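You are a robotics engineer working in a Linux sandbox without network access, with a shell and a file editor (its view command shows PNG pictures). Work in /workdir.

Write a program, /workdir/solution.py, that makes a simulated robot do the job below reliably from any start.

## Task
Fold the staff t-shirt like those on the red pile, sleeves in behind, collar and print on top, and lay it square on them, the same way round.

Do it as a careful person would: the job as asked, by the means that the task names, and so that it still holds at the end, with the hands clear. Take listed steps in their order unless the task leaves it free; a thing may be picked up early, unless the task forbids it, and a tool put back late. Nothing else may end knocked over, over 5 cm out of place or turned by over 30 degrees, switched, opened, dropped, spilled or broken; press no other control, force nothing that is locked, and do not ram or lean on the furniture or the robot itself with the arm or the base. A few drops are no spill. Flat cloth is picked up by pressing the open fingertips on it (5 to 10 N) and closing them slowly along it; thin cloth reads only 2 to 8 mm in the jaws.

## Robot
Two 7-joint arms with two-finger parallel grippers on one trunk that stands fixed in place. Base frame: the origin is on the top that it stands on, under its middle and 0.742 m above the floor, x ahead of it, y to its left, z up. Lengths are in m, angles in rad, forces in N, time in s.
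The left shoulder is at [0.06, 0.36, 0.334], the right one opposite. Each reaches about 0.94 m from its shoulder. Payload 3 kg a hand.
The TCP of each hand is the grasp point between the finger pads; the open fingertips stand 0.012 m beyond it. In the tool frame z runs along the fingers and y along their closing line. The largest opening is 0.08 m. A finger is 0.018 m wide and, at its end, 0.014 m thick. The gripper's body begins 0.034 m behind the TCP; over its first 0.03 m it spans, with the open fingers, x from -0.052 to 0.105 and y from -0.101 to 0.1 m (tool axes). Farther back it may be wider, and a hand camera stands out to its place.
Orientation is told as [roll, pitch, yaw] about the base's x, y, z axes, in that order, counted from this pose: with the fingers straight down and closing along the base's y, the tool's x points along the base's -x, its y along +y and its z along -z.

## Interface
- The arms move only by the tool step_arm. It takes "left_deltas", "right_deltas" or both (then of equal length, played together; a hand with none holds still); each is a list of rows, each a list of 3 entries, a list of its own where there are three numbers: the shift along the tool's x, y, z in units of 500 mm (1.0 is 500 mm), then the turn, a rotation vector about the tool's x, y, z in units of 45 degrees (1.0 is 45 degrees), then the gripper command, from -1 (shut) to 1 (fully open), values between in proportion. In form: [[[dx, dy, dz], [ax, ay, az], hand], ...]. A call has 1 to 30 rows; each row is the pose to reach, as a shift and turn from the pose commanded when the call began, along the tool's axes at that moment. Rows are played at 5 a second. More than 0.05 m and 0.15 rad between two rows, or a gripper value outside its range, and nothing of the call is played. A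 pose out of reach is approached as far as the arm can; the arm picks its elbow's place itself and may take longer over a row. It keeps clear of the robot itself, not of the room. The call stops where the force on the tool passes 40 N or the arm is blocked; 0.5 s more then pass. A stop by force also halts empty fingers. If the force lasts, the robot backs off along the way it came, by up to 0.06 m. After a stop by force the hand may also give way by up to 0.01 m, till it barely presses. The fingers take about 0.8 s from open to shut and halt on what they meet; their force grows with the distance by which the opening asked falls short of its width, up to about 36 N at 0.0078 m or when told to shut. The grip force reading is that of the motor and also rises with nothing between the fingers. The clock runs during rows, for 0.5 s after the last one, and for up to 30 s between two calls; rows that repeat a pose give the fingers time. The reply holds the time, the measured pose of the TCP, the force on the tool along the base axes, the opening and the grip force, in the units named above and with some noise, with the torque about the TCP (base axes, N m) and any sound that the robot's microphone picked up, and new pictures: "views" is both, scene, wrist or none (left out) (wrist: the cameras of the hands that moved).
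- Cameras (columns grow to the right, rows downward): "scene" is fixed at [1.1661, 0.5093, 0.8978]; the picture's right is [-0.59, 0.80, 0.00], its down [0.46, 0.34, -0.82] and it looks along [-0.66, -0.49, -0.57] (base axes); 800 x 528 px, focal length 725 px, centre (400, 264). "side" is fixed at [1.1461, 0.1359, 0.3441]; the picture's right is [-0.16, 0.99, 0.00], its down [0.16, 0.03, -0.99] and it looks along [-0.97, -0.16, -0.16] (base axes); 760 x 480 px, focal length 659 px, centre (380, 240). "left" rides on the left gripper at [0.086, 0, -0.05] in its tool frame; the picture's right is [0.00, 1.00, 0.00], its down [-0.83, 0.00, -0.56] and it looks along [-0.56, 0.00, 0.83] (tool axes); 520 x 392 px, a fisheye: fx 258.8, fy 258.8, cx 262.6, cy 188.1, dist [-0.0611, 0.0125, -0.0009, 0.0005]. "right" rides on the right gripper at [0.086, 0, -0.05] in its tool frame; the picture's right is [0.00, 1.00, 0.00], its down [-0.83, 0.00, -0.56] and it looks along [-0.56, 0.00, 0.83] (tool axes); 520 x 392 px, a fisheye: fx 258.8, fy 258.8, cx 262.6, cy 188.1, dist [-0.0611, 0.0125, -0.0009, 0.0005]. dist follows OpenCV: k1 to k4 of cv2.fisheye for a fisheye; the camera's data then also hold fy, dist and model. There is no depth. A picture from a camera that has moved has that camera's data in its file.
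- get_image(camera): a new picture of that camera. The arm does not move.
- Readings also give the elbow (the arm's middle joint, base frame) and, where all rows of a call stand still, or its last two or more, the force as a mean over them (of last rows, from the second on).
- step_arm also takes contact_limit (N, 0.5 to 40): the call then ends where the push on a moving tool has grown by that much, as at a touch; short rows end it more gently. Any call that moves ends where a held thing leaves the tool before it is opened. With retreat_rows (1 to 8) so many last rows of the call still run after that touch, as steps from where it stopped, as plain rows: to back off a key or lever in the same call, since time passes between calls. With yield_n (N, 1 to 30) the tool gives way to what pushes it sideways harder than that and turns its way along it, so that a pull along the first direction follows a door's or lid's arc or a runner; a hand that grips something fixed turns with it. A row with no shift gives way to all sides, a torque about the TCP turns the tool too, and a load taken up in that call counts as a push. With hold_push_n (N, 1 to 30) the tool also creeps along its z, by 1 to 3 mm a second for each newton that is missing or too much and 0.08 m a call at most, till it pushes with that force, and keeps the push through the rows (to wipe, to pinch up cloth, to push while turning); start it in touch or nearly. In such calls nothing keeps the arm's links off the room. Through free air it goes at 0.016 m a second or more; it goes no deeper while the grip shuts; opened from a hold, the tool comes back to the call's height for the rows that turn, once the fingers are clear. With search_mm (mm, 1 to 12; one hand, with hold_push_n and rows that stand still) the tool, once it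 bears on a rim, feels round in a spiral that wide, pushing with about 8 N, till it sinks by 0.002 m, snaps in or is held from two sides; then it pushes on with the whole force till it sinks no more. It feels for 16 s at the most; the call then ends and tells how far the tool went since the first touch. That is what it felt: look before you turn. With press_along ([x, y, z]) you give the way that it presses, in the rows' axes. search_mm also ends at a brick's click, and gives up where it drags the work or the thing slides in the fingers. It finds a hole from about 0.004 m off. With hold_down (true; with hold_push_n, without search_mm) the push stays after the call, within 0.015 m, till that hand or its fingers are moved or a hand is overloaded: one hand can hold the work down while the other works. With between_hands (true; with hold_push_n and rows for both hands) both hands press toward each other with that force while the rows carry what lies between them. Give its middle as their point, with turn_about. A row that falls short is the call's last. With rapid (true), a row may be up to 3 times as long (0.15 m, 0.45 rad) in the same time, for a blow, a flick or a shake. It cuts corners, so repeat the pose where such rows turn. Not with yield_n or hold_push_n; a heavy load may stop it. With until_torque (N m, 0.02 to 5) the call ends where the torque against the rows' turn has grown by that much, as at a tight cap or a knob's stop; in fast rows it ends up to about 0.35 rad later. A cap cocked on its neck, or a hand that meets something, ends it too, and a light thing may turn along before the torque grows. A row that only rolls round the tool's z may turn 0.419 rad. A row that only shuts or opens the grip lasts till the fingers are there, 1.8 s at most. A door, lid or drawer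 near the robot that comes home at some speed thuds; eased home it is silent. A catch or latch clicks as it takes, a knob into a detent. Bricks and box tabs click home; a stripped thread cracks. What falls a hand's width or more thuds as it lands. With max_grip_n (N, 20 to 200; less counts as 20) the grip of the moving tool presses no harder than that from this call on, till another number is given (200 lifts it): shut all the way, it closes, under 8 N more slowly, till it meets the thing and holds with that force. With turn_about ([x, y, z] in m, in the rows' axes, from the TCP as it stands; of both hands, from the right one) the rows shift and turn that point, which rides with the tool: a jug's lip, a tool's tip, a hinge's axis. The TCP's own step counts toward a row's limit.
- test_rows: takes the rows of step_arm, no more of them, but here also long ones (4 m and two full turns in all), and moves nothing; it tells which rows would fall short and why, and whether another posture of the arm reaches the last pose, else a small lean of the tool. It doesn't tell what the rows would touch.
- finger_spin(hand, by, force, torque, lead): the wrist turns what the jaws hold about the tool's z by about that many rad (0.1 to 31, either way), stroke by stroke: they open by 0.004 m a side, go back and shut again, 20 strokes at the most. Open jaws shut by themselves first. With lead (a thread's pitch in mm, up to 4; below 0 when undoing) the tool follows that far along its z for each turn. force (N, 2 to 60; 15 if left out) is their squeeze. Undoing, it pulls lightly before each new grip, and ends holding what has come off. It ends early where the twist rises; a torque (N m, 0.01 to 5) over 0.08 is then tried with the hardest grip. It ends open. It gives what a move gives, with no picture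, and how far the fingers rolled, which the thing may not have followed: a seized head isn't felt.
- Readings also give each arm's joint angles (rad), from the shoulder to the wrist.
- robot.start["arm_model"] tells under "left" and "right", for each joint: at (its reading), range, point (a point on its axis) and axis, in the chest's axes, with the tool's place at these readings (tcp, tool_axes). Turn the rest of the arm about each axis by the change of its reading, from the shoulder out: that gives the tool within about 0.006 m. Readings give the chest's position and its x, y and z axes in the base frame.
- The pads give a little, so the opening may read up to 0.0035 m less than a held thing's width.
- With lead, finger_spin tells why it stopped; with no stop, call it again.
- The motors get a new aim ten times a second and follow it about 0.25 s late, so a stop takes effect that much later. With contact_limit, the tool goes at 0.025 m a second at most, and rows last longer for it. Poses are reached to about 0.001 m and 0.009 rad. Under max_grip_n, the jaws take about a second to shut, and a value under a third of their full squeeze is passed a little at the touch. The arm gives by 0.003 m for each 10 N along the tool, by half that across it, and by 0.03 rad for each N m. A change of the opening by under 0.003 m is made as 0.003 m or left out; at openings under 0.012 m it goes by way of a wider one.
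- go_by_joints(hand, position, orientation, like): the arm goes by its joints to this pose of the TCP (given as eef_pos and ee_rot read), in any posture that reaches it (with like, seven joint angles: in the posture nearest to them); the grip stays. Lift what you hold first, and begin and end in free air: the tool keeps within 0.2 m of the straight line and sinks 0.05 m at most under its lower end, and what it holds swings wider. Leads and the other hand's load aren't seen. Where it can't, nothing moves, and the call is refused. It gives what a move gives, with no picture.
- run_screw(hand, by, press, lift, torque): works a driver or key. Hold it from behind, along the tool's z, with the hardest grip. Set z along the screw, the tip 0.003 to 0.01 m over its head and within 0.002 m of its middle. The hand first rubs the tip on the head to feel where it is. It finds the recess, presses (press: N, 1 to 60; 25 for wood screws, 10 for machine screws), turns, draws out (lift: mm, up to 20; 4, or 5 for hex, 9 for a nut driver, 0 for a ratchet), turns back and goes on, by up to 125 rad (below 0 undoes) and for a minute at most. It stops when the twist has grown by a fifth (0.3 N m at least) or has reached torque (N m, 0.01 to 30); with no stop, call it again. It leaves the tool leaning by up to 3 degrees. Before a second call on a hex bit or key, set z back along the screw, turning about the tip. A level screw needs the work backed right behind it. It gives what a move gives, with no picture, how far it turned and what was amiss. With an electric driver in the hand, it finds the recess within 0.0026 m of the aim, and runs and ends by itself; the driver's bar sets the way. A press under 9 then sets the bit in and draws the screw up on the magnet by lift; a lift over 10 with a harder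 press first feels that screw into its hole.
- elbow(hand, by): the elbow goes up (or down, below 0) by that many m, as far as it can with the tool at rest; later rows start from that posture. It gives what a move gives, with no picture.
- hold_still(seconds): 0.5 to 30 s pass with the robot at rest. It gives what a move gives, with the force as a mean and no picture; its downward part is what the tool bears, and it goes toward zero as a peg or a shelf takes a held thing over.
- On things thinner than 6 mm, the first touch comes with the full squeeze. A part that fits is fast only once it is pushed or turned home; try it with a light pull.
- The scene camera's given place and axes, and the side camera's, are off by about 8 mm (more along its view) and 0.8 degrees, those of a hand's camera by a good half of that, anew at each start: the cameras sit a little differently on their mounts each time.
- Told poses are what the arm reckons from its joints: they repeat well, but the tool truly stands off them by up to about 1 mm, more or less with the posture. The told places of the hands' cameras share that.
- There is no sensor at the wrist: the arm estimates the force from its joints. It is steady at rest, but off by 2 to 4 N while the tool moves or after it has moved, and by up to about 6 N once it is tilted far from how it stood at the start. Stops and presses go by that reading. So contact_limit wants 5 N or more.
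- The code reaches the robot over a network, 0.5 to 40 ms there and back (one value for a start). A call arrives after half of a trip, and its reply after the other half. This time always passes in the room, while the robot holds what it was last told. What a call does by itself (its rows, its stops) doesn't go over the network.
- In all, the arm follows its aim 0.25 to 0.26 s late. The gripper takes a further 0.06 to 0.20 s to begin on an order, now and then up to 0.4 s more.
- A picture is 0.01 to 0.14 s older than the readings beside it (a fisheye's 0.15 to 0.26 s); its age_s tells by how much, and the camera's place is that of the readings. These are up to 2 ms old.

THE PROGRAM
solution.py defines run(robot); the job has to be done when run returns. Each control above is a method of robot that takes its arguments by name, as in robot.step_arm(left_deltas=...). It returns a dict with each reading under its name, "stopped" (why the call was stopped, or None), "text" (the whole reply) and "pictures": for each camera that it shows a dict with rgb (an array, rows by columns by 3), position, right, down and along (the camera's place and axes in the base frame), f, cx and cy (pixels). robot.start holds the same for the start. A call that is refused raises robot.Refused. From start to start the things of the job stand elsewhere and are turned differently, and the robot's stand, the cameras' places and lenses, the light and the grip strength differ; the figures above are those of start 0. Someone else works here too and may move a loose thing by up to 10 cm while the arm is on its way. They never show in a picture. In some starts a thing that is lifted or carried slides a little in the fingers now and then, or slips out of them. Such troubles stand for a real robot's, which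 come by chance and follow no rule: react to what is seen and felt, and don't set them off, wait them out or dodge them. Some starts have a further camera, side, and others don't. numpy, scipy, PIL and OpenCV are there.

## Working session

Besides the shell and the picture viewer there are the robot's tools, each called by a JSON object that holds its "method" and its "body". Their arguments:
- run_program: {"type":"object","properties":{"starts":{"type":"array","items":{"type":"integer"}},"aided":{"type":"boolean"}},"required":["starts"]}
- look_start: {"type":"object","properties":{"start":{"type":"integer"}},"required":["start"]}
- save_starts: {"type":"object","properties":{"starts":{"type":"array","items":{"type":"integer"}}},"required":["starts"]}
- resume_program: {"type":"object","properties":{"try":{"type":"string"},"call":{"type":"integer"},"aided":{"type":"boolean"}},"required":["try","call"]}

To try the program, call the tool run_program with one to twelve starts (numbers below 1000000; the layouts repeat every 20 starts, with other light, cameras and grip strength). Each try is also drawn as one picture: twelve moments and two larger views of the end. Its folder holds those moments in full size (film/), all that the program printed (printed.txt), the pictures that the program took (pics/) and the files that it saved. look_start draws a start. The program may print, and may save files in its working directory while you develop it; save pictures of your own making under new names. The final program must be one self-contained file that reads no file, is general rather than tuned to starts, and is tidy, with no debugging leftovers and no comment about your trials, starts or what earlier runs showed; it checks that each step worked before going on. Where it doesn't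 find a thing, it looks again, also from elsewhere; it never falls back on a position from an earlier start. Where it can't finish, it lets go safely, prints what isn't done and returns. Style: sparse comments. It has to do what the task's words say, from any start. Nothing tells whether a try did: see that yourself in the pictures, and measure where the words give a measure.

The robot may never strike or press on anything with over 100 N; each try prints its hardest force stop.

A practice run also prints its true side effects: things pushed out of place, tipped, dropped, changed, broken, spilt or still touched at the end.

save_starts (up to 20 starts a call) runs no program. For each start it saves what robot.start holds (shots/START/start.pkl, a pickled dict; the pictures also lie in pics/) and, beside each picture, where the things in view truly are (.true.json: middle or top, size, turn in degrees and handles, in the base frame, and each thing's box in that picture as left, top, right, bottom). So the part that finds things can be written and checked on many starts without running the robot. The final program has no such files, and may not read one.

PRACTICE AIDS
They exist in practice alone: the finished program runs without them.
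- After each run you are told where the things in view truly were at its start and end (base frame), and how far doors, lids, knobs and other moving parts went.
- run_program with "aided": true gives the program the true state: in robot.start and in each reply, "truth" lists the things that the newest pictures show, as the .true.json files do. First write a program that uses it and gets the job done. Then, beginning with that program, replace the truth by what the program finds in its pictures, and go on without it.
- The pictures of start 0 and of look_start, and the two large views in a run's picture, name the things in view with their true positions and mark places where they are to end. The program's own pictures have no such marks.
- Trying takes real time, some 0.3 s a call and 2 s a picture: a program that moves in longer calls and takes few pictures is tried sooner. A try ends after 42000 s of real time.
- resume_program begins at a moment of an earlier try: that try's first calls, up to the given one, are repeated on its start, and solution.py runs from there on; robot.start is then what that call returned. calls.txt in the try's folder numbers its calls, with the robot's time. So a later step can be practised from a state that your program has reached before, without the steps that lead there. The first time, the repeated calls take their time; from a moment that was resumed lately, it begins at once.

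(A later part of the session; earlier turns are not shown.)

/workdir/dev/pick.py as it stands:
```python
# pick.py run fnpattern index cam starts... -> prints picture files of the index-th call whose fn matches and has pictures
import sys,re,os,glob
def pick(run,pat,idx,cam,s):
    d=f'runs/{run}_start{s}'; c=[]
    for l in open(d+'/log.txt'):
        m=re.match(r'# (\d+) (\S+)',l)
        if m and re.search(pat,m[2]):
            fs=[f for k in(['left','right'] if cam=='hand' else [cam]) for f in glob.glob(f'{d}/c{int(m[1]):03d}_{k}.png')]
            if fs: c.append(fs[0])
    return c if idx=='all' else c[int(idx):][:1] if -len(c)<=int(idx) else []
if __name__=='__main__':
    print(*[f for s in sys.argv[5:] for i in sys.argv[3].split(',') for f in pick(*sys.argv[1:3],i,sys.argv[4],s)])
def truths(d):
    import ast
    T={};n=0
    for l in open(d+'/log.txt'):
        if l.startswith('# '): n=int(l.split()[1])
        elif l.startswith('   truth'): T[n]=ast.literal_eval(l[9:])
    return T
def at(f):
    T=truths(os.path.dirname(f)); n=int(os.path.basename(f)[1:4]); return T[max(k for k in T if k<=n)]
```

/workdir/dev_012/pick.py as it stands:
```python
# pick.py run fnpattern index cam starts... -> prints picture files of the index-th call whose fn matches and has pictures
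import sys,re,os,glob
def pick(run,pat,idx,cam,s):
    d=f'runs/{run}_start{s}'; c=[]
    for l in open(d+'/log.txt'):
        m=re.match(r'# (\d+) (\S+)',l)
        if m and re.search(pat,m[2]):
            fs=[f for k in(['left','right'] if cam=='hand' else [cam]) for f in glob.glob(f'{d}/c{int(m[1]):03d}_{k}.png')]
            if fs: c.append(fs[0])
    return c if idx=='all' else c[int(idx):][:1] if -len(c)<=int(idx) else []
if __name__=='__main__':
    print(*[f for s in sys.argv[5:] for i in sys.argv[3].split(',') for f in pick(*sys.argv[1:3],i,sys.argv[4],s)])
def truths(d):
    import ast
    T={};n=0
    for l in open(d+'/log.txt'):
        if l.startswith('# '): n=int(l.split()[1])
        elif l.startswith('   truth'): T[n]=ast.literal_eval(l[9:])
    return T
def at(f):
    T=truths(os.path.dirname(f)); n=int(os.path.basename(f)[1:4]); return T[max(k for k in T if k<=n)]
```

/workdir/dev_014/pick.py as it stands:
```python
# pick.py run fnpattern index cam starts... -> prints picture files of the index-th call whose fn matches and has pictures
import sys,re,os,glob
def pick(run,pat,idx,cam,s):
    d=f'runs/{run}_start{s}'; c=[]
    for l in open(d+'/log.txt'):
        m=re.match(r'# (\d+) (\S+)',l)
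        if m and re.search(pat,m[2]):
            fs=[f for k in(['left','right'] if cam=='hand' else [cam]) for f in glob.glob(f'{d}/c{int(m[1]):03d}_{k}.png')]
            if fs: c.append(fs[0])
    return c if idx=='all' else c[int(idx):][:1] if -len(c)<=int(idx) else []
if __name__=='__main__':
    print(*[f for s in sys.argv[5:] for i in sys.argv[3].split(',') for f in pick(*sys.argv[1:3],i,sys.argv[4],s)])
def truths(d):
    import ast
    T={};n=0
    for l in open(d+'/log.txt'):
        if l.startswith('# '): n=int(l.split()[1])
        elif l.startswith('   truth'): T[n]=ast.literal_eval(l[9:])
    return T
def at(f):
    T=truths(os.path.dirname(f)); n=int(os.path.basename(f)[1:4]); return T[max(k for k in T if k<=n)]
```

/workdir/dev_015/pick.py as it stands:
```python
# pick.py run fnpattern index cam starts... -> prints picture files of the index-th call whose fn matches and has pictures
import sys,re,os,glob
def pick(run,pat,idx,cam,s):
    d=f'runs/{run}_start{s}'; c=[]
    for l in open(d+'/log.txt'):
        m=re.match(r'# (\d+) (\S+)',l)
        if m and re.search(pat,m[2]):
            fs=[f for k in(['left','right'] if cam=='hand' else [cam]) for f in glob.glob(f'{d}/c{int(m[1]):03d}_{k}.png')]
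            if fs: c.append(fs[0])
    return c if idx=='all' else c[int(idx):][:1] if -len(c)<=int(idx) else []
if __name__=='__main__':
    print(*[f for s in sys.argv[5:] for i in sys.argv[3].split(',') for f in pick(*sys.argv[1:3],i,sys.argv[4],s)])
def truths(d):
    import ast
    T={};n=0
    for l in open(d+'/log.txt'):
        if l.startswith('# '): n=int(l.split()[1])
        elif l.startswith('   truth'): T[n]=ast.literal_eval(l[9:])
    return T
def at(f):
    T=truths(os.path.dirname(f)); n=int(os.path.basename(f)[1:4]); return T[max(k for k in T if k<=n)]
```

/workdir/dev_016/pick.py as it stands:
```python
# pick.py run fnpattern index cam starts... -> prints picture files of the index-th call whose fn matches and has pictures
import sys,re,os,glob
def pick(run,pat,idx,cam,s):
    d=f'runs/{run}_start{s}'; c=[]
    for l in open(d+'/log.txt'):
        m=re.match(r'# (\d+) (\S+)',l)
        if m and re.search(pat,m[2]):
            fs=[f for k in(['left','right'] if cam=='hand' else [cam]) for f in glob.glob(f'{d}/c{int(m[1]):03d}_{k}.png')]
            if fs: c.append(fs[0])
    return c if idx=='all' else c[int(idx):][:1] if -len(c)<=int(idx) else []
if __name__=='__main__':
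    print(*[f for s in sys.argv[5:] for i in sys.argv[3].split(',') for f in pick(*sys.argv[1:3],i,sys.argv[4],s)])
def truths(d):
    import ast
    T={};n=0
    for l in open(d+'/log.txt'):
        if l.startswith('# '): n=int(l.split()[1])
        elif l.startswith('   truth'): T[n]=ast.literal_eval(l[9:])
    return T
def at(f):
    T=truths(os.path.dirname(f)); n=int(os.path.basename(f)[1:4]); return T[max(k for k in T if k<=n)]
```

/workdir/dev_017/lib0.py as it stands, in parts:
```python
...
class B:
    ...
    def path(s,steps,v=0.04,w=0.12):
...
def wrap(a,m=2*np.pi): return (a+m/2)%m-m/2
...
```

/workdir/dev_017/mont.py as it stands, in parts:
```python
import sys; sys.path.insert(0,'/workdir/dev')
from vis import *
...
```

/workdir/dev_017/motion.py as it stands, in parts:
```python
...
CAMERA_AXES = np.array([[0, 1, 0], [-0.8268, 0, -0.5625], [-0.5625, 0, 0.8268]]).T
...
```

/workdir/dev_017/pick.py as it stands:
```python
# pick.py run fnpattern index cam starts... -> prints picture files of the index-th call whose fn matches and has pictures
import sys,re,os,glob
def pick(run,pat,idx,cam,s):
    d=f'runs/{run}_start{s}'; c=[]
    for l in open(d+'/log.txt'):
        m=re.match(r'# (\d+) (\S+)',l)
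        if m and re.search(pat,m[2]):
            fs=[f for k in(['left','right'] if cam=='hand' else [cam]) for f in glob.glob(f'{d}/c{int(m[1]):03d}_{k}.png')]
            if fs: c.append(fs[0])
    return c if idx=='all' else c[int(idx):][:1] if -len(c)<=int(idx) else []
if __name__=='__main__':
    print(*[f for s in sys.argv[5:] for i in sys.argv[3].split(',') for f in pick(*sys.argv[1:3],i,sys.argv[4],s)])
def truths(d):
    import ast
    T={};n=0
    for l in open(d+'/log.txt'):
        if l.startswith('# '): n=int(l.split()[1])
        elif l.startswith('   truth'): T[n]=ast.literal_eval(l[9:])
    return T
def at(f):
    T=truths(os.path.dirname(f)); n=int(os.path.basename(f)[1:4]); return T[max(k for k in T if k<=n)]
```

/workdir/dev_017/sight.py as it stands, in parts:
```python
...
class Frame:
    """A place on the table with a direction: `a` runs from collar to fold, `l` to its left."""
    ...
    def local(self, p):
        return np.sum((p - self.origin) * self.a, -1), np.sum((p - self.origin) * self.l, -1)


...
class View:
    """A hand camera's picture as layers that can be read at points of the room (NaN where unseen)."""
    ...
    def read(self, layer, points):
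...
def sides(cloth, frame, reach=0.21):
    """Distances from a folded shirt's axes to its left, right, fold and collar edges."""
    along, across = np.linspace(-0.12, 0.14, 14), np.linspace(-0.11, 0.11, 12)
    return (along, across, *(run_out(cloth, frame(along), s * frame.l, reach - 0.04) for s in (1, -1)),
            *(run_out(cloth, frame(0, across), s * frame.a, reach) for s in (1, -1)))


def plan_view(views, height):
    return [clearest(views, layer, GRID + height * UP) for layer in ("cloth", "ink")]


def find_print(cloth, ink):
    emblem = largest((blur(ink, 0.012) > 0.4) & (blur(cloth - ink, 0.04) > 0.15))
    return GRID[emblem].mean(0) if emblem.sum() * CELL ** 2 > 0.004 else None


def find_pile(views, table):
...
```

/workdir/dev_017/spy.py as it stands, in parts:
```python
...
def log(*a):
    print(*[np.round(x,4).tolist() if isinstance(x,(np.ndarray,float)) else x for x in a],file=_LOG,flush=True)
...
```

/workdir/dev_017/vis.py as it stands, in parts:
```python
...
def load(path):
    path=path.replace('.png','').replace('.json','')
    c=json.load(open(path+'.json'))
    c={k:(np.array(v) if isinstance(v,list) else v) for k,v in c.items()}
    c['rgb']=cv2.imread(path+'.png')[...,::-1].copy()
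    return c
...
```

```bash
cd /workdir && cat > /tmp/q.py <<'E'
import re,numpy as np,sys
sys.path.insert(0,'dev')
from pick import truths
for s in [2,4,17,15,12,3,5,8,16,19,13,9]:
    d=f'runs/017_start{s}';L=open(d+'/log.txt').read()
    m=re.findall(r'\nneck (\[.*?\]) (\S+) (\[.*?\]) (\[.*?\])',L)[0]; o=np.array(eval(m[0]))[:2]; a=np.radians(float(m[1])); e=np.array(eval(m[3]))[:2]
    A=np.array([np.cos(a),np.sin(a)]); l=np.array([-A[1],A[0]]); horn=o-.016*A+.0775*l
    dr=(e-horn)/np.linalg.norm(e-horn); inw=np.array([dr[1],-dr[0]])
    n,hp=re.findall(r'# (\d+) spread t \S+ l(\[.*?\])',L)[-1]; hp=np.array(eval(hp))[:2]
    ro,ra=re.findall(r'\nspread (\[.*?\]) (\S+)',L)[0]; ra=np.radians(float(ra))
    T=truths(d); k=min(x for x in T if x>int(n)); H0=np.array(T[k]['own_corners'][0][:2]); dg=H0-hp
    print(s,'hand along/in %.3f %.3f'%((hp-horn)@dr,(hp-horn)@inw),'shoulder dir rel run %.0f'%np.degrees(np.arctan2(dr[1],dr[0])-ra),'diag rel run %.0f'%np.degrees(np.arctan2(dg[1],dg[0])-ra),'opening %.0f'%np.degrees(np.arccos(-dr@dg/np.linalg.norm(dg))),m[2], 'neck rel run %.0f'%np.degrees(a-ra))
E
python3 /tmp/q.py
```

```text
2 hand along/in 0.238 -0.010 shoulder dir rel run 40 diag rel run -72 opening 68 [-0.0366, -0.003] neck rel run -23
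4 hand along/in 0.246 -0.009 shoulder dir rel run 37 diag rel run -81 opening 62 [-0.0412, -0.0033] neck rel run -18
17 hand along/in 0.258 0.021 shoulder dir rel run 47 diag rel run -72 opening 61 [-0.0381, -0.0205] neck rel run -16
15 hand along/in 0.246 0.001 shoulder dir rel run 45 diag rel run -80 opening 55 [-0.0297, -0.0157] neck rel run -22
12 hand along/in 0.247 -0.008 shoulder dir rel run 42 diag rel run -72 opening 65 [-0.0201, -0.0133] neck rel run -14
3 hand along/in 0.234 -0.004 shoulder dir rel run 46 diag rel run -79 opening 55 [-0.0128, -0.0084] neck rel run -21
5 hand along/in 0.229 -0.001 shoulder dir rel run 40 diag rel run -77 opening 63 [-0.0415, 0.0071] neck rel run -25
8 hand along/in 0.244 -0.007 shoulder dir rel run 43 diag rel run -77 opening 59 [-0.0124, -0.011] neck rel run -11
16 hand along/in 0.241 -0.008 shoulder dir rel run 42 diag rel run -73 opening 66 [-0.0287, -0.0094] neck rel run -21
19 hand along/in 0.240 -0.011 shoulder dir rel run 44 diag rel run -79 opening 57 [-0.0202, -0.0163] neck rel run -24
13 hand along/in 0.219 -0.016 shoulder dir rel run 43 diag rel run -82 opening 56 [-0.0163, 0.0033] neck rel run -26
9 hand along/in 0.218 -0.014 shoulder dir rel run 41 diag rel run -83 opening 56 [-0.0056, 0.0118] neck rel run -14
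```

```bash
cd /workdir
cat > dev/state.py <<'E'
# state.py: job state and views of a logged try
import sys,re,glob,numpy as np
sys.path.insert(0,'/workdir/dev')
from vis import load,grid
src=''.join(open(f'/workdir/dev/{n}.py').read() for n in ('motion','sight','plan'))
log=lambda *a:None
exec(src)
array=np.array
def state(run,s):
    d=f'/workdir/runs/{run}_start{s}'; L=open(d+'/log.txt').read()
    t=re.findall(r'\ntrim (\{.*?\}) (.*)',L)[0]; trim=eval(t[0]); ps=eval('['+t[1].replace(') (','), (')+']')
    pile=Frame((ps[0][0]+ps[1][0])/2,np.radians((ps[0][1]+ps[1][1])/2))
    pile.origin[2]=eval(re.findall(r'\nspread (\[.*?\])',L)[0])[2]
    return d,L,trim,pile
def view(d,n,h,trim): return View(load(f'{d}/c{int(n):03d}_{h}.png'),trim[h])
def starts(run): return sorted((d.split('start')[1] for d in glob.glob(f'/workdir/runs/{run}_start*')),key=int)
E
cat > /tmp/q.py <<'E'
import sys; sys.path.insert(0,'/workdir/dev')
from state import *
np.set_printoptions(precision=1,suppress=True,linewidth=200)
for s in starts('017'):
    d,L,trim,pile=state('017',s); z=pile.origin[2]
    ph=re.findall(r'# (\d+) look/photo',L)
    for tag,n,hh in (('pile',ph[1],.035),('end',ph[-1],.05)):
        v=view(d,n,'right',trim); cloth,ink=plan_view([v],z+hh)
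        al,ac,le,ri,fo,co=sides(cloth,pile,.26); m=find_print(cloth,ink)
        print(s,tag,'print',100*np.array(pile.local(m)),*[f'{k} {100*np.nanmin(x):.1f}/{100*np.nanmedian(x):.1f}/{100*np.max(x):.1f}' for k,x in zip('LRFC',(le,ri,fo,co))])
    n=[k for k,r in re.findall(r'# (\d+) lay_on_pile (.*)',L) if "'right'" in r][0]
    p2,fit=find_pile([view(d,n,'right',trim)],z)
    print('    hang',None if p2 is None else (100*np.array(pile.local(p2.origin)),round(np.degrees(wrap(p2.angle-pile.angle)),1),round(fit,2)))
E
python3 /tmp/q.py
```

```text
2 pile print [ 8.4 -0.1] L 13.8/14.0/14.4 R 13.7/14.1/14.7 F 17.0/17.2/17.4 C 16.3/17.1/18.3
2 end print [ 8.2 -1.5] L 13.5/14.4/15.1 R 15.3/16.1/16.3 F 16.8/19.9/22.5 C 15.6/16.9/18.1
    hang (array([-0.9, -0.7]), np.float64(2.0), np.float64(0.69))
3 pile print [-8.6  0.1] L 13.6/14.1/14.4 R 13.6/13.9/14.4 F 16.4/17.2/18.4 C 17.0/17.2/17.3
3 end print [-6.9  1. ] L 15.4/16.3/16.7 R 13.7/13.9/14.0 F 17.0/18.0/19.2 C 16.5/17.0/17.5
    hang (array([0.8, 0.6]), np.float64(-177.5), np.float64(0.67))
4 pile print [ 8.3 -0.1] L 13.4/13.8/14.1 R 13.3/13.7/14.3 F 16.7/17.1/17.3 C 15.7/16.4/17.6
4 end print [ 7.4 -0.7] L 13.7/13.8/14.0 R 15.1/15.4/15.7 F 16.7/17.9/21.4 C 15.9/16.6/17.8
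    hang (array([-0.8,  0.2]), np.float64(1.5), np.float64(0.67))
5 pile print [ 8.5 -0.1] L 13.7/14.0/14.6 R 13.7/14.1/14.6 F 17.1/17.3/17.5 C 16.3/17.2/18.7
5 end print [ 9.4 -1.2] L 13.1/13.5/14.1 R 13.3/13.9/15.9 F 16.5/20.2/21.2 C 15.7/16.6/18.0
    hang (array([-0.8, -0.8]), np.float64(0.5), np.float64(0.73))
8 pile print [ 8.7 -0.1] L 13.7/14.0/14.5 R 13.7/14.0/14.5 F 17.2/17.3/17.4 C 15.9/17.3/18.5
8 end print [ 6.7 -0.9] L 13.2/13.5/14.0 R 16.3/17.0/17.1 F 17.0/17.5/18.8 C 17.7/18.4/20.1
    hang (array([-1.1, -0.7]), np.float64(2.8), np.float64(0.67))
9 pile print [ 8.3 -0. ] L 13.2/13.6/14.2 R 13.3/13.6/14.2 F 16.7/16.9/17.1 C 15.5/16.3/17.6
9 end print [ 1.5 -3.6] L 12.6/13.0/14.0 R 14.2/16.2/16.4 F 19.0/20.9/23.8 C 16.1/18.2/19.5
    hang (array([-1. ,  0.7]), np.float64(-0.2), np.float64(0.79))
12 pile print [ 8.3 -0.1] L 13.2/13.6/14.2 R 13.2/13.6/14.2 F 16.7/17.0/17.2 C 15.5/16.4/17.7
12 end print [ 6.6 -2.3] L 13.3/13.4/13.7 R 14.0/16.2/16.4 F 16.7/17.1/18.2 C 15.1/16.6/18.2
    hang (array([-0.8,  0.4]), np.float64(0.3), np.float64(0.63))
13 pile print [ 8.5 -0.1] L 13.4/13.8/14.4 R 13.5/13.8/14.2 F 16.8/17.2/17.4 C 15.6/16.5/17.9
13 end print [ 4.8 -2.2] L 13.1/13.3/14.0 R 14.4/15.4/15.8 F 16.2/16.6/16.8 C 17.7/18.6/20.0
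    hang (array([-0.9, -0.3]), np.float64(2.3), np.float64(0.6))
15 pile print [ 8.1 -0.1] L 13.7/14.1/14.4 R 13.7/14.2/15.0 F 17.5/17.8/17.9 C 16.2/17.0/18.1
15 end print [ 8.2 -1.2] L 13.9/14.4/14.7 R 15.0/15.5/15.7 F 18.6/19.1/20.4 C 15.6/17.1/19.1
    hang (array([-0.8, -0.5]), np.float64(1.9), np.float64(0.73))
16 pile print [ 8.3 -0.1] L 13.4/13.7/14.2 R 13.4/13.7/14.3 F 16.7/17.0/17.2 C 15.8/16.7/17.8
16 end print [ 6.9 -1.1] L 13.9/14.6/15.0 R 14.2/15.0/15.7 F 16.7/16.8/18.0 C 16.1/16.7/17.9
    hang (array([-0.6, -0.2]), np.float64(1.8), np.float64(0.65))
17 pile print [ 8.5 -0.1] L 13.4/13.7/14.3 R 13.4/13.7/14.2 F 16.9/17.1/17.2 C 15.5/16.4/17.9
17 end print [ 7.3 -1.4] L 13.0/13.4/13.9 R 15.8/16.2/16.6 F 17.0/18.2/21.4 C 16.6/17.2/18.8
    hang (array([-0.8, -0.2]), np.float64(1.8), np.float64(0.73))
19 pile print [8. 0.] L 13.8/14.1/14.6 R 13.7/14.0/14.5 F 16.5/16.8/17.0 C 16.6/17.4/18.9
19 end print [ 2.6 -3.6] L 13.0/13.4/13.9 R 15.9/16.5/16.6 F 17.1/19.6/20.7 C 18.6/19.8/20.4
    hang (array([-1.6, -0.7]), np.float64(1.9), np.float64(0.63))
```

```bash
cd /workdir && sed -i 's|np.radians((ps\[0\]\[1\]+ps\[1\]\[1\])/2)|heading(toward(np.radians(ps[0][1]))+toward(np.radians(ps[1][1])))|' dev/state.py && cat > dev/tilt.py <<'E'
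# tilt.py run: pitch of each hand about its closing line (camera side up = +) / roll at crease pinch, hang, end
import sys; sys.path.insert(0,'/workdir/dev')
from state import *
from pick import truths
run=sys.argv[1]
for s in sys.argv[2:] or starts(run):
    d,L,trim,pile=state(run,s)
    if '\ncrease' not in L: continue
    T=L[L.rindex('\ncrease'):]; out=[]
    for h in ('right','left'):
        out.append(h[0]+':')
        for n,fn in re.findall(r'# (\d+) (\S+)',T):
            if 'look' in fn or not glob.glob(f'{d}/c{int(n):03d}_{h}.png'): continue
            R=view(d,n,h,trim).axes@CAMERA_AXES.T; out.append('%5.2f/%5.2f'%(np.arcsin(R[2,0]),np.arcsin(R[2,1])))
    t=truths(d); t=t[max(t)]
    print('%3s'%s,*out,'thick %.1f mean %.1f'%(100*(t['top_z']-pile.origin[2]-.04),100*(t['centre'][2]-pile.origin[2]-.04)))
E
python3 dev/tilt.py 017
```

```text
  2 r:  0.23/ 0.00  0.00/-0.00  0.41/-0.15 l: -0.28/ 0.00 -0.08/ 0.05 -0.24/ 0.63 thick 6.7 mean 1.6
  3 r: -0.00/-0.00  0.00/ 0.00  0.10/-0.40 l: -0.24/ 0.00 -0.18/ 0.40 -0.56/ 0.58 thick 4.4 mean 1.2
  4 r:  0.19/ 0.00  0.00/-0.00  0.57/-0.04 l: -0.28/ 0.00 -0.03/ 0.14 -0.42/ 0.55 thick 5.4 mean 1.4
  5 r:  0.16/-0.01  0.01/-0.00  0.30/-0.23 l: -0.20/-0.00  0.02/ 0.42 -0.05/ 0.71 thick 6.5 mean 1.7
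  8 r: -0.04/ 0.00  0.00/-0.00  0.20/-0.41 l: -0.23/ 0.01  0.01/ 0.50 -0.45/ 0.68 thick 4.7 mean 1.3
  9 r: -0.12/-0.01 -0.07/ 0.21 -0.08/-0.39 l: -0.19/ 0.00 -0.02/ 0.51 -0.24/ 0.74 thick 4.7 mean 1.0
 12 r:  0.19/-0.00  0.00/-0.00  0.18/-0.36 l: -0.08/-0.00  0.00/ 0.00 -0.00/ 0.50 thick 5.2 mean 1.5
 13 r: -0.12/ 0.00 -0.00/-0.00  0.02/-0.60 l: -0.24/ 0.00 -0.25/ 0.37 -0.39/ 0.52 thick 3.7 mean 1.1
 15 r: -0.08/-0.00 -0.00/ 0.00  0.09/-0.45 l: -0.28/ 0.00 -0.14/ 0.05 -0.40/ 0.39 thick 5.7 mean 1.3
 16 r:  0.20/-0.00 -0.00/-0.00  0.34/-0.21 l: -0.16/ 0.01 -0.00/ 0.00 -0.25/ 0.61 thick 5.3 mean 1.7
 17 r:  0.23/ 0.00  0.00/-0.00  0.51/-0.17 l: -0.16/ 0.00  0.02/ 0.28 -0.32/ 0.59 thick 5.9 mean 1.3
 19 r: -0.27/ 0.00 -0.10/ 0.30  0.00/-0.50 l: -0.15/-0.01 -0.10/ 0.40 -0.38/ 0.58 thick 5.9 mean 1.3
```

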